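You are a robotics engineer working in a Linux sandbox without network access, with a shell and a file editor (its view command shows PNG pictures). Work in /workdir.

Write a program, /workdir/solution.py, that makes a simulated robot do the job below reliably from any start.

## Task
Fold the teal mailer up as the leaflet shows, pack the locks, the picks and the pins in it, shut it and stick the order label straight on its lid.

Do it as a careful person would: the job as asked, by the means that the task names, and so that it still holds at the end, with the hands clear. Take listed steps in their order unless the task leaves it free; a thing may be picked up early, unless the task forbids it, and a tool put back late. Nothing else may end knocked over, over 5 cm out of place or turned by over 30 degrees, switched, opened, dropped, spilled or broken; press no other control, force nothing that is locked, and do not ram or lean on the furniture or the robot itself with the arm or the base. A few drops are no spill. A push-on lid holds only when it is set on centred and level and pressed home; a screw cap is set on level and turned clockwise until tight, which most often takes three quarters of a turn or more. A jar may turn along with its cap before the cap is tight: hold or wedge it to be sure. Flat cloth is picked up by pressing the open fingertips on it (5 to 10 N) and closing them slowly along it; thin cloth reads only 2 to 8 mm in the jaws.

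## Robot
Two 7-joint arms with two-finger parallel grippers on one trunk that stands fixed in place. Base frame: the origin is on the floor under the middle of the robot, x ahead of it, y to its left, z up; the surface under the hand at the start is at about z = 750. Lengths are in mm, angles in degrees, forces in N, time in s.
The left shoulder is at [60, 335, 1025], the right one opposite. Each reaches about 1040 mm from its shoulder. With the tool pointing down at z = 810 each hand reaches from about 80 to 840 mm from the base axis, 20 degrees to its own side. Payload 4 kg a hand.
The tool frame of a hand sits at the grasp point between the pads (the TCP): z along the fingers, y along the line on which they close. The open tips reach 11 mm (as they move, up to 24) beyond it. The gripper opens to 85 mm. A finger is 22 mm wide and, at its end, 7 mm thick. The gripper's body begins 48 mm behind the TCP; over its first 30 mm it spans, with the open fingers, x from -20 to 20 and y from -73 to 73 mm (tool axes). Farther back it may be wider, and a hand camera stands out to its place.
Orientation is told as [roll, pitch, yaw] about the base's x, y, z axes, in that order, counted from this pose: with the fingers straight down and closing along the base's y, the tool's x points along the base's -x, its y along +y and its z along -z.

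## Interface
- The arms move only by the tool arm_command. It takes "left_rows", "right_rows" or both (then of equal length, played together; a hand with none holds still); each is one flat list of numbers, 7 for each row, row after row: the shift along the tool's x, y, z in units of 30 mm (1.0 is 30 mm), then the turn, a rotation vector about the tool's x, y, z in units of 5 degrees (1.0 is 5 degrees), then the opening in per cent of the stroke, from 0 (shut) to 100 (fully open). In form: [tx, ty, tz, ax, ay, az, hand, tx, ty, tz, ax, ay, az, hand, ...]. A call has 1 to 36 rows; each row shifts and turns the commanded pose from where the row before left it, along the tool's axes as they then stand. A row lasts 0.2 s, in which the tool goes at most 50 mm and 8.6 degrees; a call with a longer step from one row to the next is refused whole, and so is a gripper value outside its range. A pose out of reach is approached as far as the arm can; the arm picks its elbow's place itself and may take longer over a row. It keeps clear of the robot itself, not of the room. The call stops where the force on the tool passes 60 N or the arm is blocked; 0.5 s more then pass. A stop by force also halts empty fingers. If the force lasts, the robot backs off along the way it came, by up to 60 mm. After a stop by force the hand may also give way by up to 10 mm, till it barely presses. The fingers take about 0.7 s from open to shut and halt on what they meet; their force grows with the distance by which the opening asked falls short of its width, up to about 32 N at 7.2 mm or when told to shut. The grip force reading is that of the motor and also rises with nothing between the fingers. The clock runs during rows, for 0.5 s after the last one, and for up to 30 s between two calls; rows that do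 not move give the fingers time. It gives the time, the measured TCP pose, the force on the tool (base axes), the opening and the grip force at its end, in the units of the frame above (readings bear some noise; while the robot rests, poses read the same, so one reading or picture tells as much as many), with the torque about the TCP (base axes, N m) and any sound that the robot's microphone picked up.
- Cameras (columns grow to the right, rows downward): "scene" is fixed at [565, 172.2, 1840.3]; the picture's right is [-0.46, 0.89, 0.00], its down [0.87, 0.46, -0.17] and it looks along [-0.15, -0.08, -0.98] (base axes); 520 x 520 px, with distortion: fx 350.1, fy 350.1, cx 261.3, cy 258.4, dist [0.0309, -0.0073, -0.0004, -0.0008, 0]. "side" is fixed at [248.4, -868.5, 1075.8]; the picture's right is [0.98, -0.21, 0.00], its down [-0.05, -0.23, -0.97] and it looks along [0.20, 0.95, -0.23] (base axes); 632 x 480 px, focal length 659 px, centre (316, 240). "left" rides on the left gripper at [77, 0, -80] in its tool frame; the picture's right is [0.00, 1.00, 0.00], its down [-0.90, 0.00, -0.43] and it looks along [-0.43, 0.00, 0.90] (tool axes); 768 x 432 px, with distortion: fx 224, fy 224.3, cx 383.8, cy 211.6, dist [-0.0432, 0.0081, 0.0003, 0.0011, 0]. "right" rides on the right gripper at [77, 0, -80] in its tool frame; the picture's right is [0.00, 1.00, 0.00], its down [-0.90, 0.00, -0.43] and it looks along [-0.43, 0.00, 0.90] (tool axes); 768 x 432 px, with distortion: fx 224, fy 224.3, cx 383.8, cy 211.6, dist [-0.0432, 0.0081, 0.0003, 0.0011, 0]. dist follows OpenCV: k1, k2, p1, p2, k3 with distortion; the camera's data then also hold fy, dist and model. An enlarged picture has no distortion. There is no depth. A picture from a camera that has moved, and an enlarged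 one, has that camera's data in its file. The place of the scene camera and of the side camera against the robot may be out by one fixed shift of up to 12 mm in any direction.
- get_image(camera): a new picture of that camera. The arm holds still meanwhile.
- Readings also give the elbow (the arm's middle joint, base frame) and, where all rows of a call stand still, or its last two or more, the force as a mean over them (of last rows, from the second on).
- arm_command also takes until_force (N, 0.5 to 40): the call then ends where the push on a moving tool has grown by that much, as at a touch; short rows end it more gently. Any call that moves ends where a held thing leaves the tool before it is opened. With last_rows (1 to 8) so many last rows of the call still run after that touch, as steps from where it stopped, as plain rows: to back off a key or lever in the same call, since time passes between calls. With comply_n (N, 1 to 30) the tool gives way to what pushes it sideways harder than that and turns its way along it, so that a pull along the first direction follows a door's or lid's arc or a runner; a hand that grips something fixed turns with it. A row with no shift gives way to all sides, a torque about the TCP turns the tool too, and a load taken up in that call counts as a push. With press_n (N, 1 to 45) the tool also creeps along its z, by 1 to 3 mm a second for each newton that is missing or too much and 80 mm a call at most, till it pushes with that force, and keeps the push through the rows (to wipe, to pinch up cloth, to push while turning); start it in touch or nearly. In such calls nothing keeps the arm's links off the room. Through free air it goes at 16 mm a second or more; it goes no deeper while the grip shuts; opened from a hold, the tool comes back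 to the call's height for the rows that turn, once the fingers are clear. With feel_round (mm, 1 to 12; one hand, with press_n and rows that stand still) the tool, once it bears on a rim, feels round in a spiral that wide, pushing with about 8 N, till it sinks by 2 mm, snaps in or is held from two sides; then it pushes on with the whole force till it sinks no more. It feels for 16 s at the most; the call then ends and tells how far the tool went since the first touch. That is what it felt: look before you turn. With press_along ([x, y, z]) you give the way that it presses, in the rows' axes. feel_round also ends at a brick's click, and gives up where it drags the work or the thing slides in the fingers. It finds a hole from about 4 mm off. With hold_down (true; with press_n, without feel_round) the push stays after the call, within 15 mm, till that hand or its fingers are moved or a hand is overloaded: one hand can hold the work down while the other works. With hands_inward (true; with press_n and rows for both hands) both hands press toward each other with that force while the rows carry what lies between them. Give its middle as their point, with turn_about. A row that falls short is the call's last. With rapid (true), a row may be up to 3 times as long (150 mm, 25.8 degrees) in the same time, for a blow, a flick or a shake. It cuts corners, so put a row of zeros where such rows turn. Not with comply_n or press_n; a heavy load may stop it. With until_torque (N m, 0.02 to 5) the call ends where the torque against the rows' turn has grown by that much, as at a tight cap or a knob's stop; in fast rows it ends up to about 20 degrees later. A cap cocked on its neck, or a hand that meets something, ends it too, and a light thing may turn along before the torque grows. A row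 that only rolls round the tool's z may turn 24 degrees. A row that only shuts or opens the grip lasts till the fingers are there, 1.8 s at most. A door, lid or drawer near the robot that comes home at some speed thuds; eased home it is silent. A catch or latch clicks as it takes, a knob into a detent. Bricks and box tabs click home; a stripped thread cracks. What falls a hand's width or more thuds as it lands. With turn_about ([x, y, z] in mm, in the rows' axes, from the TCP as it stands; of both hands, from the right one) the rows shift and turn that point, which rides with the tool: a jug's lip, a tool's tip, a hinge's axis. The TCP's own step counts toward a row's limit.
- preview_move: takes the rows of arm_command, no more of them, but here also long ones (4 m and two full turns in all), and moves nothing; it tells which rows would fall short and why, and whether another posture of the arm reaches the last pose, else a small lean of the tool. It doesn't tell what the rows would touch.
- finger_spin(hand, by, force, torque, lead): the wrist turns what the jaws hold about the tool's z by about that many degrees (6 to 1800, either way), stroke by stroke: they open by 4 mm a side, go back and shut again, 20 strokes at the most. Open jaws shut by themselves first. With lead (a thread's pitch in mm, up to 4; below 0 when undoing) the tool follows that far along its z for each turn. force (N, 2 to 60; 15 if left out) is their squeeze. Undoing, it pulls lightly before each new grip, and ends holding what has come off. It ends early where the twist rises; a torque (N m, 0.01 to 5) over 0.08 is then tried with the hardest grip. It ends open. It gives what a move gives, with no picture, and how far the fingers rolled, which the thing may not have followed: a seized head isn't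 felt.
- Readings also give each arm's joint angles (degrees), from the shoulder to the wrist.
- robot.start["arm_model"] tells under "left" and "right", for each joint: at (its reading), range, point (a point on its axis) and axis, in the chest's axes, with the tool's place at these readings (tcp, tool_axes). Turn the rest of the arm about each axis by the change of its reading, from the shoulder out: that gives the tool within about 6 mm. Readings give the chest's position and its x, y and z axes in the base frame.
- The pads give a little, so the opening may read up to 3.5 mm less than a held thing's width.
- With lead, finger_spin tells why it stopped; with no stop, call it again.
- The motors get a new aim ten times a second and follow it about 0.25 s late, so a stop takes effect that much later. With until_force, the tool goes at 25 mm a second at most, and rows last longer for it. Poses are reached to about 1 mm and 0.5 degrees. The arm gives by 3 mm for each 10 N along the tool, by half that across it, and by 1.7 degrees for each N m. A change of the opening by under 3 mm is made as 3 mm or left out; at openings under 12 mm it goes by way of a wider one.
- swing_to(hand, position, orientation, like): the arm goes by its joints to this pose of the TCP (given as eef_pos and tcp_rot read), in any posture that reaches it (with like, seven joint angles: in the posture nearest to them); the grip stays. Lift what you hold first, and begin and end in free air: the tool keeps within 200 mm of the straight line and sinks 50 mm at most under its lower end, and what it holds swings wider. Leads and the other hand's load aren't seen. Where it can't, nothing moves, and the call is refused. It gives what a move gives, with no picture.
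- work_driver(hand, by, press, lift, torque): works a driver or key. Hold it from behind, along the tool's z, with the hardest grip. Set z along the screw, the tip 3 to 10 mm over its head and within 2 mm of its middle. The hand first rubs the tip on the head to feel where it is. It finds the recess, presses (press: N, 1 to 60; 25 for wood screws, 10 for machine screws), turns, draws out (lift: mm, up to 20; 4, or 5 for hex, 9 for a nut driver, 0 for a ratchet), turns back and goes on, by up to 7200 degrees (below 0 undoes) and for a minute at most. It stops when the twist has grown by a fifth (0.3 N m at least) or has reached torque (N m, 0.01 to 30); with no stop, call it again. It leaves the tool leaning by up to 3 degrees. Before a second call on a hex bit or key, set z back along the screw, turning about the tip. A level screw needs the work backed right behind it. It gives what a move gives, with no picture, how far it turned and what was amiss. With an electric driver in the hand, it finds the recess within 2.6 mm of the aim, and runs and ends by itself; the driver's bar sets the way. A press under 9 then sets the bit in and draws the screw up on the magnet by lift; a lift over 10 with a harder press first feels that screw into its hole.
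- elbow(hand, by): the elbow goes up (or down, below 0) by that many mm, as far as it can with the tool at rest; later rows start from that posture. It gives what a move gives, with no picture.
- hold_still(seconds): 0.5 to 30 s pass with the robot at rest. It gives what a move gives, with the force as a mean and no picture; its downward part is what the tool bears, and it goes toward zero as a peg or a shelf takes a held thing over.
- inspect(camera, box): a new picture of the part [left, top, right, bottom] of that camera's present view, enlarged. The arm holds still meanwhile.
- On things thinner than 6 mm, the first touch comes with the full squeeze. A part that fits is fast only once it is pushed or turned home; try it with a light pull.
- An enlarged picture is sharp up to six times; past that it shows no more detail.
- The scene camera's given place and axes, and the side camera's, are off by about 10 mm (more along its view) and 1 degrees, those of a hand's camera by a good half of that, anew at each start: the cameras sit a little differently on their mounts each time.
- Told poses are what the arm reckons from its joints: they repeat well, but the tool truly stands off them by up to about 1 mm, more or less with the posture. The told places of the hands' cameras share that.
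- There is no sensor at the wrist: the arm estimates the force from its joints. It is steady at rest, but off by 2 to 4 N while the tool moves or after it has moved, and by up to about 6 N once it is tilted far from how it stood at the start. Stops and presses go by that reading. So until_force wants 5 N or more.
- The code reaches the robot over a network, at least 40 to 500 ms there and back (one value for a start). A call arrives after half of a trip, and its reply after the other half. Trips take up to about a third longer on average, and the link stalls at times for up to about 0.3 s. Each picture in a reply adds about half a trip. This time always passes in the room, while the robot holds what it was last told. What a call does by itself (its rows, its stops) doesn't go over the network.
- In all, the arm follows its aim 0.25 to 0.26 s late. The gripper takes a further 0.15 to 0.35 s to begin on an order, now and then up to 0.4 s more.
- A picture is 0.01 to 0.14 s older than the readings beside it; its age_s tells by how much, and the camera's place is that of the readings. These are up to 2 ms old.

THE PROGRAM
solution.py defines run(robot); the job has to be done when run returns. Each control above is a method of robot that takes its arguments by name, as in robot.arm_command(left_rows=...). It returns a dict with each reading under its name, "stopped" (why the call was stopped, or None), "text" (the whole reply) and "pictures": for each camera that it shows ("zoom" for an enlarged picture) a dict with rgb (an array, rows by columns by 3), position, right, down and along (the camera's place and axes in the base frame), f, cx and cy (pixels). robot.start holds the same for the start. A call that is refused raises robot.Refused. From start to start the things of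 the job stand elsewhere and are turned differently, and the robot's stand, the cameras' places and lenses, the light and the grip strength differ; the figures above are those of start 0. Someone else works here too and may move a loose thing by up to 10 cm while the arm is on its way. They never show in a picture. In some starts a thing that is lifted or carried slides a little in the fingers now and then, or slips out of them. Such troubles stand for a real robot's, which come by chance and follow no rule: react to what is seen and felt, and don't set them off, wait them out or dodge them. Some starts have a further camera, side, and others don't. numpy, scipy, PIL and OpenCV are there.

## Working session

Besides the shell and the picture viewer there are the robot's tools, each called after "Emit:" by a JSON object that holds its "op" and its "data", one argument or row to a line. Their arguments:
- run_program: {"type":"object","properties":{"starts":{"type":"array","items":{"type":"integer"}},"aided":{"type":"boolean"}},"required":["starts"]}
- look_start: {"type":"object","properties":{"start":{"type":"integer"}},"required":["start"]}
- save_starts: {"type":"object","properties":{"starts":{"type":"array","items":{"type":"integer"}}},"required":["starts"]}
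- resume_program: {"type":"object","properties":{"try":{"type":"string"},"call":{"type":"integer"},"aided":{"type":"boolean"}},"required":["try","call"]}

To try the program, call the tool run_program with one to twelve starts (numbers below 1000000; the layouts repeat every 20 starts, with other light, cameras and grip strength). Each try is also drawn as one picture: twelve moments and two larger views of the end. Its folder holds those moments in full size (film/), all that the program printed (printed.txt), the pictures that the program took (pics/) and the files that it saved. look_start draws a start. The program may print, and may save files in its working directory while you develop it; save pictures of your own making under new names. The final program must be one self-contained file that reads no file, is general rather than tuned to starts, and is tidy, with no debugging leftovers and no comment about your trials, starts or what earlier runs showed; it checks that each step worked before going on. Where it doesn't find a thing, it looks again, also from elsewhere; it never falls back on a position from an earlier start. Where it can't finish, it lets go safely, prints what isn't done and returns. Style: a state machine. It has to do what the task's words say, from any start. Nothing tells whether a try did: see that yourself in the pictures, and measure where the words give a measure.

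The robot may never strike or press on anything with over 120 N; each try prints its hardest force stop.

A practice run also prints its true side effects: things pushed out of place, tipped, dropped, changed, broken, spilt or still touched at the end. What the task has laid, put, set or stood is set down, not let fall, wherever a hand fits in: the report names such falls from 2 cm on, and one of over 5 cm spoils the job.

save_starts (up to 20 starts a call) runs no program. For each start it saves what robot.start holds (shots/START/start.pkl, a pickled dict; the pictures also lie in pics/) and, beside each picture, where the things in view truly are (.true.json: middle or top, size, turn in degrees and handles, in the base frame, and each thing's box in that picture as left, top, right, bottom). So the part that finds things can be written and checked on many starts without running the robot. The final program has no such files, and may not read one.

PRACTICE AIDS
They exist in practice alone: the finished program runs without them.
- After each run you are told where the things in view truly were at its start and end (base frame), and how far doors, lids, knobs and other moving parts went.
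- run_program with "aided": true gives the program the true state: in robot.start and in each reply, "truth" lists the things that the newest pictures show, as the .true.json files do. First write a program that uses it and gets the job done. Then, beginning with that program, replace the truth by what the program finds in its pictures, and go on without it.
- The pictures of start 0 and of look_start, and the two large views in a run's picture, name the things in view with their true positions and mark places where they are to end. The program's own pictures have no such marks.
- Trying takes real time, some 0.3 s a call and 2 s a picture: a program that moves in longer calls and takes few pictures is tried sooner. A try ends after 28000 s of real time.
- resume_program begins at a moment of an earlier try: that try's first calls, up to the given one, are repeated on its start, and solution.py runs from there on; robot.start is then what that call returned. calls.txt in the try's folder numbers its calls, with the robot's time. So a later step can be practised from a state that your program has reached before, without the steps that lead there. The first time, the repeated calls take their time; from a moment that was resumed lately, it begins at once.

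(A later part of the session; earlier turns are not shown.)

```bash
cd /workdir; cat src/a_base.py src/b_arms.py
```

```text
"""Fold the teal mailer, pack it, shut it and label it with a two-armed robot.

The job is a state machine (class Job). Things are found by fitting their outlines to
the hand cameras' pictures (class Sight); the arms are driven by fingertip goals (class Arms).

Most goals are given in the mailer's own frame: the origin lies on the bench under the
middle of its floor, u runs to the right, v toward the lid and w up. Lengths are in mm,
angles in degrees, forces in N. `side` is +1 for the right and -1 for the left.
"""
import math
import re
from collections import Counter, namedtuple
from functools import partial

import cv2
import numpy as np
from scipy.optimize import least_squares
from scipy.spatial.transform import Rotation

U, V, W = np.eye(3)
BENCH_Z = 750.0
LEFT, RIGHT = -1, 1
HAND = {LEFT: "left", RIGHT: "right"}


class Setback(Exception):
    """A step did not go as it should; `redo` names an earlier state to go back to."""

    def __init__(self, what, redo=None):
        super().__init__(what)
        self.redo = redo


# ---------------------------------------------------------------- geometry

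def sin(degrees):
    return math.sin(math.radians(degrees))


def cos(degrees):
    return math.cos(math.radians(degrees))


def bearing(vector):
    return math.degrees(math.atan2(vector[1], vector[0]))


def wrap(degrees, period=360.0):
    return (degrees + period / 2) % period - period / 2


def vec(*parts):
    return np.array(parts, float)


def unit(vector):
    return np.asarray(vector, float) / np.linalg.norm(vector)


def spin(rotvec):
    return cv2.Rodrigues(np.array(rotvec, float))[0]


def turn(axis, degrees):
    return spin(unit(axis) * math.radians(degrees))


def rotvec(matrix):
    return Rotation.from_matrix(matrix).as_rotvec()


def ramp(at, *keys):
    """Piecewise linear function through the (argument, value) keys."""
    return float(np.interp(at, *zip(*keys)))


def leaning(to_u, to_v, camera):
    """Tool axes of a hand that leans by so many degrees toward +u and +v, its camera toward `camera`."""
    lean = math.hypot(to_u, to_v)
    z = -W * cos(lean) - (unit([to_u, to_v, 0]) * sin(lean) if lean else 0)
    x = unit(camera - z * (z @ camera))
    return np.column_stack([x, np.cross(z, x), z])


class Frame:
    """An upright frame on the bench; yaw is the bearing of its u axis."""

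    def __init__(self, x, y, z, yaw):
        self.origin, self.yaw, self.axes = vec(x, y, z), yaw, turn(W, yaw)

    def to_base(self, points):
        return self.origin + np.asarray(points, float) @ self.axes.T

    def to_local(self, points):
        return (np.asarray(points, float) - self.origin) @ self.axes

    def moved(self, shift, by=0.0):
        return Frame(*self.to_base(shift), self.yaw + by)

    def aim_to_base(self, aim):
        return Aim(self.to_base(aim.tip), self.axes @ aim.axes, aim.gap, self.axes @ aim.push)

    def aim_to_local(self, aim):
        return Aim(self.to_local(aim.tip), self.axes.T @ aim.axes, aim.gap, self.axes.T @ aim.push)


# ---------------------------------------------------------------- arms

# A goal for the middle of the fingertips: place, tool axes, gap of the jaws, force to exert.
Aim = namedtuple("Aim", "tip axes gap push", defaults=(0.0, np.zeros(3)))
# A commanded pose of the TCP in the base frame.
Pose = namedtuple("Pose", "tcp axes gap")

BASE = Frame(0, 0, 0, 0)
STROKE = 85.0
FINGERS_DOWN = np.diag([-1.0, 1.0, -1.0])
SHOULDER = {LEFT: vec(60, 335, 1025), RIGHT: vec(60, -335, 1025)}
UPPER_ARM, FOREARM, WRIST_TO_TCP = 421.0, 314.0, 310.0
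WRIST_SPAN = (255.0, 725.0)
MAX_ROWS, MAX_SHIFT, MAX_TURN = 36, 45.0, 8.0


def finger_reach(gap):
    """How far the fingertips stand beyond the TCP; they advance on an arc as they shut."""
    return math.sqrt(57.5 ** 2 - (gap / 2 - 5.5) ** 2) - 33.0


def half_breadth(axes, direction):
    """How far the shut fingertips reach from their middle in that direction."""
    return 11 * abs(direction @ axes[:, 0]) + 7 * abs(direction @ axes[:, 1])


def aims_with(axes, gap=0.0):
    """A function that makes an aim from u, v, w and, if given, the three parts of a force."""
    return lambda u, v, w, *force: Aim(vec(u, v, w), axes, gap, vec(*force or (0, 0, 0)))


def regapped(aim, gap):
    """The aim that leaves the hand where it is and only changes the gap."""
    return aim._replace(tip=aim.tip + aim.axes[:, 2] * (finger_reach(gap) - finger_reach(aim.gap)), gap=gap)


def shifted(aim, shift):
    return aim._replace(tip=aim.tip + shift)


def drawn_back(aim, by):
    return shifted(aim, -by * aim.axes[:, 2])


def pushing(aim, force):
    return aim._replace(push=np.asarray(force, float))


def raised(pose, z):
    """The pose, lifted if need be until the fingertips are at z."""
    return pose._replace(tcp=pose.tcp + W * max(0, z - pose.tcp[2] - pose.axes[2, 2] * finger_reach(pose.gap)))


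def highest_elbow(shoulder, wrist):
    span, out = np.clip(np.linalg.norm(wrist - shoulder), 150, 730), unit(wrist - shoulder)
    foot = (UPPER_ARM ** 2 - FOREARM ** 2 + span ** 2) / (2 * span)
    return shoulder + out * foot + unit(W - out * out[2]) * math.sqrt(max(UPPER_ARM ** 2 - foot ** 2, 1))


class Arms:
    """Turns fingertip goals into rows for arm_command and keeps track of the commanded poses."""

    def __init__(self, robot):
        self.robot, self.reply = robot, robot.start
        self.loads = {}  # for a hand that carries something, the aim at which it took it
        self.poses = {side: self.measured(side) for side in HAND}

    def reading(self, side, name):
        return self.reply[f"{HAND[side]}_{name}"]

    def measured(self, side):
        axes = Rotation.from_euler("xyz", self.reading(side, "tcp_rot"), degrees=True).as_matrix() @ FINGERS_DOWN
        return Pose(vec(*self.reading(side, "eef_pos")), axes, min(max(self.reading(side, "opening"), 0.0), STROKE))

    def now(self, side):
        """The aim at which the hand really stands, whatever it pushes on."""
        pose = self.measured(side)
        return Aim(pose.tcp + pose.axes[:, 2] * finger_reach(pose.gap), pose.axes, pose.gap)

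    def lag(self, side):
        """How far the hand stands from its commanded pose."""
        return np.linalg.norm(self.measured(side).tcp - self.poses[side].tcp)

    @staticmethod
    def pose(side, aim):
        """The pose to command: the aim, plus what the arm will give under the aim's push."""
        along = aim.axes[:, 2]
        tcp = aim.tip - along * finger_reach(aim.gap)
        shoulder, wrist = SHOULDER[side], tcp - WRIST_TO_TCP * along
        elbow = highest_elbow(shoulder, wrist)
        across = unit(np.cross(elbow - shoulder, wrist - elbow))
        joints = ((shoulder, W, 1030), (shoulder, across, 1030), (shoulder, unit(elbow - shoulder), 1030),
                  (elbow, across, 1030), (wrist, unit(wrist - elbow), 700),
                  (wrist, unit(np.cross(wrist - elbow, along) + 1e-6 * across), 700))
        give, twist = 0.15 * (aim.push + along * (along @ aim.push)), np.zeros(3)
        for place, axis, stiffness in joints:
            bend = axis * (axis @ np.cross(aim.tip - place, aim.push)) / (1000 * stiffness)
            give, twist = give + np.cross(bend, tcp - place), twist + bend
        return Pose(tcp + give, spin(twist) @ aim.axes, aim.gap)

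    @staticmethod
    def within_reach(side, pose):
        """Leans the hand about its fingertips where the wrist would come too near the shoulder, or too far from it."""
        reach, axes = finger_reach(pose.gap), pose.axes
        tip = pose.tcp + reach * axes[:, 2]
        for _ in range(12):
            span = np.linalg.norm(tip - (WRIST_TO_TCP + reach) * axes[:, 2] - SHOULDER[side])
            excess = span - np.clip(span, *WRIST_SPAN)
            if abs(excess) < 0.5:
                break
            axes = turn(V, -np.clip(excess / 6, -2, 2)) @ axes
        return Pose(tip - reach * axes[:, 2], axes, pose.gap)

    @staticmethod
    def lean_and_bearing(side, pose):
        """Splits the axes into a lean and the camera's bearing, counted so that the wrist does not wind up."""
        along = pose.axes[:, 2]
        axis = np.cross(-W, along)
        angle = math.atan2(np.linalg.norm(axis), -along[2])
        lean = unit(axis) * angle if angle > 1e-6 else np.zeros(3)
        outward = bearing(pose.tcp - SHOULDER[side])
        return lean, outward + wrap(bearing(spin(-lean) @ pose.axes[:, 0]) - outward)

    def flight(self, side, end, z):
        """Poses that raise the fingertips to z, cross over to the end and only then sink to it."""
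        first, last = raised(self.poses[side], z), raised(end, z)
        (lean0, bearing0), (lean1, bearing1) = self.lean_and_bearing(side, first), self.lean_and_bearing(side, last)
        angle = math.degrees(np.linalg.norm(lean1 - lean0)) + abs(bearing1 - bearing0)
        count = max(3, math.ceil(np.linalg.norm(last.tcp - first.tcp) / MAX_SHIFT), math.ceil(angle / MAX_TURN))
        crossing = [Pose(first.tcp + (last.tcp - first.tcp) * t, spin(lean0 + (lean1 - lean0) * t)
                         @ turn(W, bearing0 + (bearing1 - bearing0) * t + 180) @ FINGERS_DOWN, end.gap)
                    for t in np.arange(1, count + 1) / count]
        return [first, *crossing, end]

    @staticmethod
    def row_count(start, end, step):
        angle = math.degrees(np.linalg.norm(rotvec(start.axes.T @ end.axes)))
        return max(1, math.ceil(np.linalg.norm(end.tcp - start.tcp) / step - 1e-6), math.ceil(angle / MAX_TURN - 1e-6))

    @staticmethod
    def line(start, end, count):
        by = rotvec(start.axes.T @ end.axes)
        return [Pose(start.tcp + (end.tcp - start.tcp) * t, start.axes @ spin(by * t), end.gap)
                for t in np.arange(1, count + 1) / count]

    @staticmethod
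    def rows(start, path):
        rows = []
        for pose in path:
            rows += [*(start.axes.T @ (pose.tcp - start.tcp) / 30), *(np.degrees(rotvec(start.axes.T @ pose.axes)) / 5),
                     min(max(100 * pose.gap / STROKE, 0), 100)]
            start = pose
        return [round(float(number), 7) for number in rows]

    def play(self, routes, step=MAX_SHIFT):
        """Takes each hand along straight lines through its poses, in step with the other."""
        paths, now = {side: [] for side in routes}, self.poses
        for index in range(max(map(len, routes.values()))):
            goals = {side: self.within_reach(side, route[min(index, len(route) - 1)]) for side, route in routes.items()}
            count = max(self.row_count(now[side], goal, step) for side, goal in goals.items())
            for side, goal in goals.items():
                paths[side] += self.line(now[side], goal, count)
            now = goals
        for first in range(0, max(map(len, paths.values())), MAX_ROWS):
            self.command({side: path[first:first + MAX_ROWS] for side, path in paths.items()})

    def command(self, paths):
        """One call of arm_command; raises Setback if it is cut short, unless only a flap slid out of the jaws."""
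        self.reply = self.robot.arm_command(**{HAND[side] + "_rows": self.rows(self.poses[side], path)
                                               for side, path in paths.items()})
        trouble = self.reply["stopped"] or ("out of reach" in self.reply["text"] and "a pose is out of reach")
        if not trouble:
            self.poses.update({side: path[-1] for side, path in paths.items()})
            return
        paths = {side: paths.get(side, [pose]) for side, pose in self.poses.items()}
        self.poses = {side: self.measured(side)._replace(gap=pose.gap) for side, pose in self.poses.items()}
        slid_out = re.search(r"row (\d+).*left the tool", trouble)
        if self.loads or not slid_out:
            raise Setback(trouble)
        self.play({side: path[min(int(slid_out[1]), len(path) - 1):] for side, path in paths.items()})

    def move(self, frame, routes, step=MAX_SHIFT):
        """Takes each hand through its aims, by at most `step` in a row."""
        self.play({side: [self.pose(side, frame.aim_to_base(aim)) for aim in route] for side, route in routes.items()}, step)

    def fly(self, frame, aims, height):
        """Takes each hand through free air, with its fingertips at least so high over the bench, to its aim."""
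        ends = {side: self.pose(side, frame.aim_to_base(aim)) for side, aim in aims.items()}
        for side in aims:
            self.unflip(side)
        self.raise_elbows(aims)
        self.play({side: self.flight(side, end, BENCH_Z + height) for side, end in ends.items()})
        self.raise_elbows(aims)
        for side, end in ends.items():
            if self.lag(side) > 3:
                self.poses[side] = self.measured(side)
                self.play({side: [end]})

    def raise_elbows(self, sides):
        """Left to themselves the elbows drift sideways, toward the other arm or the room's wall."""
        for side in sides:
            pose = self.poses[side]
            highest = highest_elbow(SHOULDER[side], pose.tcp - WRIST_TO_TCP * pose.axes[:, 2])
            sag = highest[2] - self.reading(side, "elbow")[2]
            if sag > 20:
                self.reply = self.robot.elbow(hand=HAND[side], by=float(sag))

    def unflip(self, side):
        """A shoulder or wrist that is bent backward and turned half round would meet its limits: swings it round."""
        for bend in (1, 5):
            if self.reading(side, "joint angles")[bend] < 0:
                self.play({side: [raised(self.poses[side], BENCH_Z + 230)]})
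            joints = vec(*self.reading(side, "joint angles"))
            if joints[bend] < 0 and abs(joints[bend - 1]) > 80:
                joints[bend - 1:bend + 2] = wrap(joints[bend - 1] + 180), -joints[bend], wrap(joints[bend + 1] + 180)
                self.reply = self.robot.swing_to(hand=HAND[side], position=list(self.reading(side, "eef_pos")),
                                                 orientation=list(self.reading(side, "tcp_rot")), like=joints.tolist())
                self.poses[side] = self.measured(side)._replace(gap=self.poses[side].gap)

    def unwind(self, height):
        """Lifts both hands and rolls the last joints to the middle of their range."""
        routes = {}
        for side, start in self.poses.items():
            model = self.robot.start["arm_model"][HAND[side]]
            roll = -np.sign(np.dot(model["axis"][6], model["tool_axes"][2])) * self.reading(side, "joint angles")[6]
            top = start.tcp + W * max(0, BENCH_Z + height - start.tcp[2])
            routes[side] = [Pose(top, start.axes @ turn(W, roll * share), STROKE) for share in (0, 0.5, 1)]
        self.play(routes)

    def wait(self, seconds):
        self.reply = self.robot.hold_still(seconds=seconds)
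```

```bash
cd /workdir; cat src/c_sight.py
```

```text
# ---------------------------------------------------------------- shapes

CARD = 2.7
HALF = CARD / 2
# A flat convex piece: its outline and, for a flap, its parent, a point of its crease and the way it points.
Panel = namedtuple("Panel", "outline parent crease outward", defaults=(None, None, None))


def mirrored(half):
    return half + [(-u, v) for u, v in reversed(half)]


def mailer_panels():
    """The die-cut blank as it lies flat."""
    panels = {
        "floor": Panel(mirrored([(88, -51.5), (88, 51.5)])),
        "front": Panel(mirrored([(85, -51.5), (85, -106.5)]), "floor", (0, -51.5), -V),
        "back": Panel(mirrored([(85, 51.5), (85, 107)]), "floor", (0, 51.5), V),
        "lid": Panel(mirrored([(77.5, 107), (77.5, 207)]), "back", (0, 107), V),
        "tuck": Panel(mirrored([(73, 207), (73, 234), (69, 246), (60, 254), (50, 256)]), "lid", (0, 207), V),
    }
    for side, name in HAND.items():
        def flap(outline, parent, crease):
            return Panel([(side * u, v) for u, v in outline], parent, (side * crease, 0), side * U)
        ear = [(85, 54.7), (85, 105), (108, 103.7), (133, 89), (133, 54.7)]
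        wing = [(77.5, 108.8), (93, 113.7), (110, 130.7), (123.5, 151.5), (123.5, 184.5), (77.5, 200.5)]
        panels[name + " front ear"] = flap([(u, -v) for u, v in ear], "front", 85)
        panels[name + " back ear"] = flap(ear, "back", 85)
        panels[name + " wing"] = flap(wing, "lid", 77.5)
        panels[name + " outer"] = flap([(88, -53.5), (88, 53.5), (143.4, 53.5), (143.4, -53.5)], "floor", 88)
        panels[name + " top"] = flap([(143.4, -49.3), (143.4, 49.3), (150, 49.3), (150, -49.3)], name + " outer", 143.4)
        panels[name + " inner"] = flap([(150, -49.2), (150, 49.2), (204, 46), (204, -46)], name + " top", 150)
    return panels


def block_panels(length, width, height):
    """The top of a block and its four sides, hung from the top's edges."""
    a, b = length / 2, width / 2
    panels = {"top": Panel(mirrored([(a, -b), (a, b)]))}
    for sign in (-1, 1):
        panels[f"end{sign}"] = Panel([(sign * u, v) for u, v in ((a, -b), (a, b), (a + height, b), (a + height, -b))],
                                     "top", (sign * a, 0), sign * U)
        panels[f"side{sign}"] = Panel(mirrored([(a, sign * b), (a, sign * (b + height))]), "top", (0, sign * b), sign * V)
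    return panels


class Thing:
    """Hinged panels of one colour. The state holds x, y, z, yaw, pitch and the angle of each flap."""

    def __init__(self, name, colour, panels, thickness=0.0, spacing=8.0, folded=0.0):
        self.name, self.colour, self.panels, self.thickness = name, colour, panels, thickness
        self.state = dict(x=0.0, y=0.0, z=BENCH_Z, yaw=0.0, pitch=0.0, **{key: folded for key in list(panels)[1:]})
        self.corners = {key: np.pad(np.array(panel.outline, float), ((0, 0), (0, 1))) for key, panel in panels.items()}
        self.rims = {key: self.rim(corners, spacing) for key, corners in self.corners.items()}

    @staticmethod
    def rim(corners, spacing):
        """Points along an outline, clear of its corners, with the direction of the edge and its outward normal."""
        samples = []
        for a, b in zip(corners, np.roll(corners, -1, 0)):
            length, along = np.linalg.norm(b - a), unit(b - a)
            normal = np.cross(along, W)
            normal *= np.sign(normal @ (a - corners.mean(0)))
            count = max(1, round((length - 8) / spacing))
            samples += [(a + along * (4 + (length - 8) * (i + 0.5) / count), along, normal) for i in range(count)]
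        return np.array(samples).transpose(1, 0, 2)

    @property
    def frame(self):
        return Frame(*(self.state[key] for key in ("x", "y", "z", "yaw")))

    @frame.setter
    def frame(self, frame):
        self.state.update(zip(("x", "y", "z", "yaw"), (*frame.origin, frame.yaw)))

    def placements(self, state):
        """Rotation and offset that take each panel from the flat drawing to the base frame."""
        placed = {}
        for key, panel in self.panels.items():
            if panel.parent is None:
                placed[key] = (turn(W, state["yaw"]) @ turn(V, state["pitch"]),
                               vec(state["x"], state["y"], state["z"] + self.thickness / 2))
            else:
                axes, offset = placed[panel.parent]
                fold, crease = turn(np.cross(panel.outward, W), state[key]), vec(*panel.crease, 0)
                placed[key] = axes @ fold, offset + axes @ (crease - fold @ crease)
        return placed

    def silhouette(self, view):
        """The rim points that the view shows against the background.

        Returns for each its panel, its place on that panel and the outward normal in the picture."""
        faces, found = [], []
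        for key, (axes, offset) in self.placements(self.state).items():
            middle = offset + axes @ self.corners[key].mean(0)
            face = W * math.copysign(self.thickness / 2, axes[:, 2] @ (view.position - middle))
            faces.append(view.ideal(offset + (self.corners[key] + face) @ axes.T))
            points, along, normals = self.rims[key]
            placed = offset + (points + face) @ axes.T
            outward = view.normals(view.ideal, placed, along @ axes.T, normals @ axes.T)
            found.append((np.full(len(points), key), points + face, view.ideal(placed) + 1.5 * outward,
                          view.normals(view.project, placed, along @ axes.T, normals @ axes.T), view.shows(placed)))
        keys, points, beyond, normals, keep = map(np.concatenate, zip(*found))
        for face in faces:
            edges, offsets = np.roll(face, -1, 0) - face, beyond[:, None] - face
            sides = edges[:, 0] * offsets[..., 1] - edges[:, 1] * offsets[..., 0]
            keep &= ~((sides > 0).all(1) | (sides < 0).all(1))
        return keys[keep], points[keep], normals[keep]

    def cover(self, view):
        """Which pixels of the view's half-size picture the thing covers."""
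        mask = np.zeros(view.evidence(self.colour).shape, np.uint8)
        for key, (axes, offset) in self.placements(self.state).items():
            corners = (view.ideal(offset + self.corners[key] @ axes.T) + view.centre) / 2
            cv2.fillConvexPoly(mask, np.round(np.clip(corners, -4000, 4000) * 8).astype(np.int32), 1, shift=3)
        return mask > 0

    def place(self, state, keys, points):
        placed = np.empty_like(points)
        for key, (axes, offset) in self.placements(state).items():
            mine = keys == key
            placed[mine] = offset + points[mine] @ axes.T
        return placed


# ---------------------------------------------------------------- sight

def balanced(rgb):
    """The picture without its colour cast, judged by the pixels that are nearly grey."""
    rgb = np.asarray(rgb, np.float32)
    pixels = rgb[::3, ::3].reshape(-1, 3)
    grey = pixels[(pixels.min(1) > 30) & (pixels.max(1) < np.minimum(1.5 * pixels.min(1), 250))]
    return rgb / np.median(grey / grey[:, 1:2], 0) if len(grey) > 100 else rgb


def colour_map(rgb, colour):
    """How strongly each pixel has the colour, whatever its brightness."""
    r, g, b = rgb.transpose(2, 0, 1)
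    if colour == "bright":
        return np.log(rgb.mean(2) + 12) / 2.2
    excess = {"teal": lambda: np.minimum(g, b) - r - abs(g - b) / 2,
              "not teal": lambda: r + abs(g - b) / 2 - np.minimum(g, b),
              "red": lambda: r - np.maximum(g, b) - abs(g - b) / 2,
              "blue": lambda: 1.3 * (b - np.maximum(r, g)),
              "yellow": lambda: np.minimum(r, g) - b - abs(r - g) / 2}[colour]()
    return excess / (rgb.max(2) + 25)


class View:
    """One picture, with its camera's place and the error of that camera's mount (shift, then turn)."""

    def __init__(self, picture, mount):
        self.rgb, self.mount, self.maps = balanced(picture["rgb"]), mount, {}
        self.position = vec(*picture["position"])
        self.axes = np.array([picture[key] for key in ("right", "down", "along")], float)
        self.focal = vec(picture["f"], picture.get("fy", picture["f"]))
        self.centre = vec(picture["cx"], picture["cy"]) - 0.5
        self.lens = picture.get("dist", [0.0] * 5)

    def ideal(self, points):
        """Pixel offsets from the centre as a lens without distortion would give them."""
        seen = ((points - self.position) @ self.axes.T - self.mount[:3]) @ spin(np.radians(self.mount[3:]))
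        return self.focal * seen[..., :2] / np.maximum(seen[..., 2:], 1.0)

    def project(self, points):
        return self.distorted(self.ideal(points))

    def distorted(self, offsets):
        x, y = np.moveaxis(np.clip(offsets / self.focal, -3, 3), -1, 0)
        k1, k2, p1, p2, k3 = self.lens
        r2 = x * x + y * y
        radial = 1 + r2 * (k1 + r2 * (k2 + r2 * k3))
        return self.centre + self.focal * np.stack([x * radial + 2 * p1 * x * y + p2 * (r2 + 2 * x * x),
                                                    y * radial + 2 * p2 * x * y + p1 * (r2 + 2 * y * y)], -1)

    def shows(self, points):
        pixels = self.project(points)
        inside = (pixels > 4).all(-1) & (pixels < vec(*self.rgb.shape[1::-1]) - 5).all(-1)
        return inside & (np.abs(self.ideal(points) / self.focal) < 2.2).all(-1)

    @staticmethod
    def normals(projection, points, along, outward):
        at = projection(points)
        normals = (projection(points + along) - at)[:, ::-1] * (1, -1)
        normals *= np.where(((projection(points + outward) - at) * normals).sum(1) < 0, -1, 1)[:, None]
        return normals / (np.linalg.norm(normals, axis=1, keepdims=True) + 1e-9)

    def sample(self, colour, pixels):
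        if colour not in self.maps:
            self.maps[colour] = cv2.GaussianBlur(colour_map(self.rgb, colour), (0, 0), 0.7)
        flat = pixels.reshape(-1, 2).astype(np.float32)
        grid = np.pad(flat, ((0, -len(flat) % 1024), (0, 0))).reshape(-1, 1024, 2)
        values = cv2.remap(self.maps[colour], grid, None, cv2.INTER_LINEAR, borderMode=cv2.BORDER_REPLICATE)
        return values.ravel()[:len(flat)].reshape(pixels.shape[:-1])

    def evidence(self, colour):
        """A half-size picture without distortion: +1 on the colour, -1 off it, 0 where it is too dark to tell."""
        if (colour, "evidence") not in self.maps:
            height, width = self.rgb.shape[:2]
            flat = np.stack(np.meshgrid(np.arange(0, width, 2), np.arange(0, height, 2)), -1) - self.centre
            pixels = self.distorted(flat)
            lit = self.sample("bright", pixels) > math.log(40) / 2.2
            self.maps[colour, "evidence"] = np.where(self.sample(colour, pixels) > 0.16, 1.0, -1.0 * lit)
        return self.maps[colour, "evidence"]

    def edges(self, colour, pixels, normals, reach):
        """Where the colour ends along each normal within so many pixels, and whether it does."""
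        steps = np.arange(-reach - 2, reach + 2.1, 0.5)
        profile = self.sample(colour, pixels[:, None] + steps[:, None] * normals[:, None])
        fall = profile[:, :-6] - profile[:, 6:]
        best = fall[:, 1:-1].argmax(1) + 1
        before, peak, after = (fall[np.arange(len(fall)), best + k] for k in (-1, 0, 1))
        offset = steps[best + 3] + 0.25 * (before - after) / np.minimum(before - 2 * peak + after, -1e-6)
        return pixels + offset[:, None] * normals, (peak > 0.16) & (peak >= before) & (peak >= after)


Match = namedtuple("Match", "view keys points normals targets")


class Sight:
    """Finds things by fitting their silhouettes to the edges in pictures."""

    def __init__(self, robot):
        self.robot = robot
        self.mounts = {camera: np.zeros(6) for camera in ("left", "right", "scene")}

    def view(self, camera, reply=None):
        reply = reply or self.robot.get_image(camera=camera)
        return View(reply["pictures"][camera], self.mounts[camera])

    @staticmethod
    def matches(thing, views, reach):
        """Pairs silhouette points with nearby edges; also tells how many points there were."""
        found, total = [], 0
        for view in views:
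            keys, points, normals = thing.silhouette(view)
            if len(keys):
                targets, good = view.edges(thing.colour, view.project(thing.place(thing.state, keys, points)), normals, reach)
                found.append(Match(view, keys[good], points[good], normals[good], targets[good]))
                total += len(keys)
        return found, total

    @staticmethod
    def misses(thing, state, matches):
        return np.concatenate([((m.view.project(thing.place(state, m.keys, m.points)) - m.targets) * m.normals).sum(1)
                               for m in matches] + [np.zeros(0)])

    def fit(self, thing, views, doubts, reaches=(6, 3, 2), cameras=()):
        """Adjusts the parts of the state named in doubts, and the mounts of the cameras, to the views.

        Returns the share of the silhouette that then lies on an edge."""
        names = list(doubts)
        start = np.concatenate([[thing.state[name] for name in names], [0.0], np.zeros(6 * len(cameras))])
        spread = np.concatenate([[doubts[name] for name in names], [0.4], np.tile([6, 6, 6, 0.7, 0.7, 0.7], len(cameras))])
        values = start.copy()
        for index, camera in enumerate(cameras):
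            values[len(names) + 1 + 6 * index:][:6] = self.mounts[camera]

        def adopt(trial):
            thing.state.update(zip(names, map(float, trial)))
            for number, name in enumerate(cameras):
                self.mounts[name][:] = trial[len(names) + 1 + 6 * number:][:6]

        for reach in reaches:
            matches, _ = self.matches(thing, views, reach)

            def residuals(trial):
                adopt(trial)
                miss = self.misses(thing, thing.state, matches) + trial[len(names)]
                softened = np.sign(miss) * np.sqrt(np.log1p((miss / (0.3 * reach)) ** 2)) * 0.3 * reach
                return np.concatenate([softened, (trial - start) / spread])

            values = least_squares(residuals, values, x_scale=spread, max_nfev=12).x
            adopt(values)
        matches, total = self.matches(thing, views, 2)
        return np.sum(np.abs(self.misses(thing, thing.state, matches) + values[len(names)]) < 1.2) / max(total, 1)

    @staticmethod
    def scan(thing, views, name, values, expected):
        """Sets one angle to the value at which the thing best covers its colour; in doubt, near the expected one."""
        def merit(value):
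            thing.state[name] = value
            return sum(view.evidence(thing.colour)[thing.cover(view)].sum() for view in views) - 0.5 * abs(value - expected)
        thing.state[name] = float(max(values, key=merit))

    @staticmethod
    def search(thing, views, radius, turns, step, pivot=(0, 0, 0)):
        """Moves the thing to the shift and turn about the pivot at which most of its outline has an edge."""
        pivot = thing.frame.to_base(pivot)
        span = np.arange(-radius, radius + 0.1, step)
        shifts = np.stack(np.meshgrid(span, span, [0.0]), -1).reshape(-1, 3)
        scores = np.zeros((len(turns), len(shifts)))
        for view in views:
            keys, points, normals = thing.silhouette(view)
            if not len(keys):
                continue
            pick = slice(None, None, len(keys) // 70 + 1)
            placed = thing.place(thing.state, keys[pick], points[pick])
            # The shift along the bench that moves each point outward in the picture.
            outward = np.stack([((view.project(placed + axis) - view.project(placed)) * normals[pick]).sum(1)
                                for axis in (U, V, np.zeros(3))], 1)
            outward *= step / (np.linalg.norm(outward, axis=1, keepdims=True) + 1e-9)
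            for index, by in enumerate(turns):
                inner, outer = (view.sample(thing.colour, view.project(
                    pivot + (placed + way * outward - pivot) @ turn(W, by).T + shifts[:, None])) for way in (-1, 1))
                scores[index] += np.clip(inner - outer, -0.35, 0.35).mean(1)
        index, place = np.unravel_index(scores.argmax(), scores.shape)
        frame = thing.frame
        thing.frame = Frame(*(pivot + turn(W, turns[index]) @ (frame.origin - pivot) + shifts[place]), frame.yaw + turns[index])

    @staticmethod
    def patches(views, colour, z):
        """A 4 mm grid of points on a level plane over the bench, and which of them a view shows in the colour."""
        grid = np.stack(np.meshgrid(np.arange(120, 900, 4), np.arange(-750, 900, 4), [z]), -1)[:, :, 0]
        seen = np.any([view.shows(grid) & (view.sample(colour, view.project(grid)) > 0.3) for view in views], 0)
        return grid, seen.astype(np.float32)

    def densest(self, views, colour, z):
        """The point of the bench around which the views show most of the colour."""
        grid, seen = self.patches(views, colour, z)
        return grid.reshape(-1, 3)[cv2.GaussianBlur(seen, (0, 0), 20).argmax()]

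    def blobs(self, view, colour, z):
        """The middles of lone patches of the colour that have about the size of the goods, the likeliest first."""
        grid, seen = self.patches([view], colour, z)
        merit = cv2.GaussianBlur(seen, (0, 0), 3) - 1.5 * cv2.GaussianBlur(seen, (0, 0), 10)
        peaks = (merit > 0.12) & (merit == cv2.dilate(merit, np.ones((11, 11), np.uint8)))
        return grid[peaks][np.argsort(-merit[peaks])][:4]
```

```bash
cd /workdir; cat src/d_job.py
```

```text
# ---------------------------------------------------------------- the job

AHEAD = -90.0  # yaw of a frame whose v axis points away from the robot
BLANK_MIDDLE = vec(0, 74, 0)
WALL_V, WALL_U, WALL_HEIGHT = 51.5, 85.3, 55.5
LABEL_TO_BLANK = vec(-322, 62, 0)  # from the label on its feeder to where the blank's middle has room all round
FEEDER_HEIGHT, BOARD_HEIGHT = 75.0, 9.0
# Colour, size and place (u) in the box of each of the goods.
GOODS = {"locks": ("blue", (58, 36, 16), -47), "picks": ("red", (56, 38, 16), 39), "pins": ("yellow", (60, 32, 16), -5)}
EASY_X = 440.0  # how far ahead of the robot both arms reach all round the mailer

# A hand's hold on a part of the mailer, its way out (both in the base frame), and the angles that flaps then spring to.
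Hold = namedtuple("Hold", "part aim way_out springs")


def under(edge):
    """Where the fingertips go to carry a raised edge on their side."""
    return vec(edge[0], edge[1], max(edge[2] - 14, 4))


def resting(axes):
    """The height of the fingertips' middle when they rest on flat card."""
    return CARD + half_breadth(axes, W)


class Worker:
    """What all steps share: the arms, the eyes and what is known of the mailer."""

    def __init__(self, robot):
        self.robot, self.arms, self.sight = robot, Arms(robot), Sight(robot)
        self.box = Thing("mailer", "teal", mailer_panels(), CARD)
        self.label = Thing("label", "bright", {"face": Panel(mirrored([(45, -33), (45, 33)]))}, spacing=4)
        self.goods = {name: Thing(name, colour, block_panels(*size), spacing=4, folded=-90.0)
                      for name, (colour, size, _) in GOODS.items()}
        self.holds, self.loads = {}, self.arms.loads
        self.locked = set()  # flaps that can no longer move
        self.attempt, self.place = 0, None

    def move(self, routes, step=MAX_SHIFT):
        self.arms.move(self.box.frame, routes, step)

    def fly(self, aims, height=110):
        self.arms.fly(self.box.frame, aims, height)

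    def tip(self, side):
        return self.box.frame.to_local(self.arms.now(side).tip)

    def angle(self, flap):
        return self.box.state[flap]

    def keep(self, side, part, aim, way_out, **springs):
        frame = self.box.frame
        self.holds[side] = Hold(part, frame.aim_to_base(aim), [frame.aim_to_base(step) for step in way_out], springs)

    def holding(self, side, part):
        return side in self.holds and self.holds[side].part == part

    def held(self, side):
        return self.box.frame.aim_to_local(self.holds[side].aim)

    def let_go(self, side):
        if side in self.holds:
            hold = self.holds.pop(side)
            self.box.state.update(hold.springs)
            self.arms.move(BASE, {side: hold.way_out}, 20)

    def check_grip(self, side, what, low=1.0, high=7.0):
        if not low < self.arms.reading(side, "opening") < high:
            raise Setback(f"the fingers do not hold the {what}")

    def sound(self, side, aim):
        """Lowers the fingertips to a little under the bench's level and returns the height that they get to."""
        self.move({side: [shifted(aim, -6 * W)]}, 4)
        return self.tip(side)[2]

    def look(self, ahead=-40, lean=35):
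        """Pictures from the free hands, which go up beside the mailer for that."""
        stances = {side: Aim(vec(165 * side, ahead, 150), leaning(lean * side, 0, -side * U), STROKE)
                   for side in HAND if side not in self.holds and side not in self.loads}
        self.arms.fly(Frame(*self.box.frame.origin, AHEAD), stances, 150)
        return [self.sight.view(HAND[side]) for side in stances]

    def observe(self, expected=None, **stance):
        """Finds the mailer anew, and the angles of the flaps that should now stand about as expected."""
        box, expected = self.box, expected or {}
        box.state.update(expected)
        bent = {flap: 4 for flap in list(box.panels)[1:] if abs(box.state[flap]) > 3 and flap not in self.locked}
        doubts = {"x": 5, "y": 5, "yaw": 3, **bent, **dict.fromkeys(expected, 8)}
        before, views = dict(box.state), self.look(**stance)
        for radius, swing in ((0, 0), (30, 20), (130, 48)):
            box.state.update(before)
            if radius:
                self.sight.search(box, views, radius, np.arange(-swing, swing + 1, 4), 3 + radius / 40)
            for flap, angle in [*expected.items()] * 2:
                self.sight.scan(box, views, flap, np.arange(min(angle - 30, 0), max(angle + 50, 100), 5), angle)
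            if self.sight.fit(box, views, doubts, (8, 4, 2)) > 0.45:
                return
        box.state.update(before)
        raise Setback("the mailer is not in sight")

    def check(self, flap, low, high=180):
        if not low <= self.angle(flap) <= high:
            raise Setback(f"the {flap} flap stands at {self.angle(flap):.0f} degrees")


class Finder(Worker):
    """Finding the blank and the label, and putting the blank where it can be worked on."""

    def find_blank(self):
        """Fits the flat blank to views from several sides, which also shows how the cameras sit on the hands."""
        pictures = self.robot.start if self.attempt == 0 else self.robot.get_image(camera="scene")
        views = [self.sight.view(camera, pictures) for camera in self.sight.mounts if camera in pictures["pictures"]]
        middle = Frame(*self.sight.densest(views, "teal", BENCH_Z), AHEAD)
        self.arms.unwind(320)
        views = []
        for u, v, w, lean, camera in ((150, 0, 240 + 30 * self.attempt, 0, V), (130, -30, 140, 0, U), (150, -30, 120, 35, -U)):
            self.arms.fly(middle, {side: Aim(vec(u * side, v, w), leaning(lean * side, 0, camera * (side, 1, 1)), STROKE)
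                                   for side in HAND}, w)
            views += [self.sight.view(hand) for hand in HAND.values()]
        self.box.frame = Frame(*self.sight.densest(views[:2], "teal", BENCH_Z), AHEAD).moved(-45 * V)
        turns = np.arange(-48, 49, 4) if self.attempt == 0 else np.arange(-180, 180, 4)
        self.sight.search(self.box, views[:2], 70, turns, 7, 45 * V)
        if self.sight.fit(self.box, views, {"x": 20, "y": 20, "yaw": 10}, (12, 6, 3, 2), HAND.values()) < 0.55:
            raise Setback("the blank is not in sight")

    def find_label(self):
        """Looks for the label on its feeder, to the right of the blank."""
        middle = Frame(*self.box.frame.to_base(BLANK_MIDDLE), AHEAD)
        self.label.frame = middle.moved(FEEDER_HEIGHT * W - LABEL_TO_BLANK + 30 * U)
        self.locate_label(90 + 50 * self.attempt)
        self.place = Frame(*self.label.frame.origin[:2], BENCH_Z, self.label.frame.yaw).moved(LABEL_TO_BLANK - BLANK_MIDDLE)

    def locate_label(self, radius):
        frame, views = self.label.frame, []
        for u, lean in ((-20, 10), (110, 45)):
            self.arms.fly(frame, {RIGHT: Aim(vec(u + 50, 10, 30 + radius / 2), leaning(lean, 0, -U), STROKE)}, 150)
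            views.append(self.sight.view("right"))
        self.sight.search(self.label, views, radius, np.arange(-9, 10, 3), 3)
        if self.sight.fit(self.label, views, {"x": 5, "y": 5, "z": 0.5, "yaw": 4}) < 0.42:  # half of it is white on white
            self.label.frame = frame
            raise Setback("the label is not in sight")

    def drag_to(self, goal):
        """Drags the blank to the goal with two fingers pressed on it."""
        upright = leaning(0, 0, V)
        finger = aims_with(upright)
        for _ in range(5):
            self.observe()
            start = self.box.frame
            shift = start.to_local(goal.to_base(BLANK_MIDDLE)) - BLANK_MIDDLE
            twist = wrap(goal.yaw - start.yaw)
            if np.linalg.norm(shift) < 6 and abs(twist) < 2:
                return
            self.fly({side: finger(110 * side, 30, 20) for side in HAND}, 60)
            pressed = {side: finger(110 * side, 30, resting(upright), 0, 0, -10) for side in HAND}
            self.move({side: [pressed[side]] for side in HAND}, 6)
            frames = [start.moved(BLANK_MIDDLE + shift * t, twist * t).moved(-BLANK_MIDDLE) for t in np.linspace(0, 1, 7)]
            self.arms.move(BASE, {side: [frame.aim_to_base(pressed[side]) for frame in frames] for side in HAND}, 8)
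            self.box.frame = frames[-1]
            self.move({side: [finger(110 * side, 30, 30)] for side in HAND}, 15)
        raise Setback("the blank does not follow the fingers")

    def square_up(self):
        """Brings the blank to its working place, where a fingertip before it has either bench or free air under it."""
        nearer = np.clip(self.place.origin[0] - EASY_X, 0, 55)
        self.drag_to(self.place.moved(-nearer * V))
        if nearer < 40:
            finger = aims_with(leaning(0, 1, -V))
            self.fly({RIGHT: finger(22, -124, 20)})
            beyond_edge = self.sound(RIGHT, finger(22, -124, 0)) < -3.8
            self.move({RIGHT: [finger(22, -124, 20)]})
            if beyond_edge:
                self.drag_to(self.box.frame.moved(-20 * V))
```

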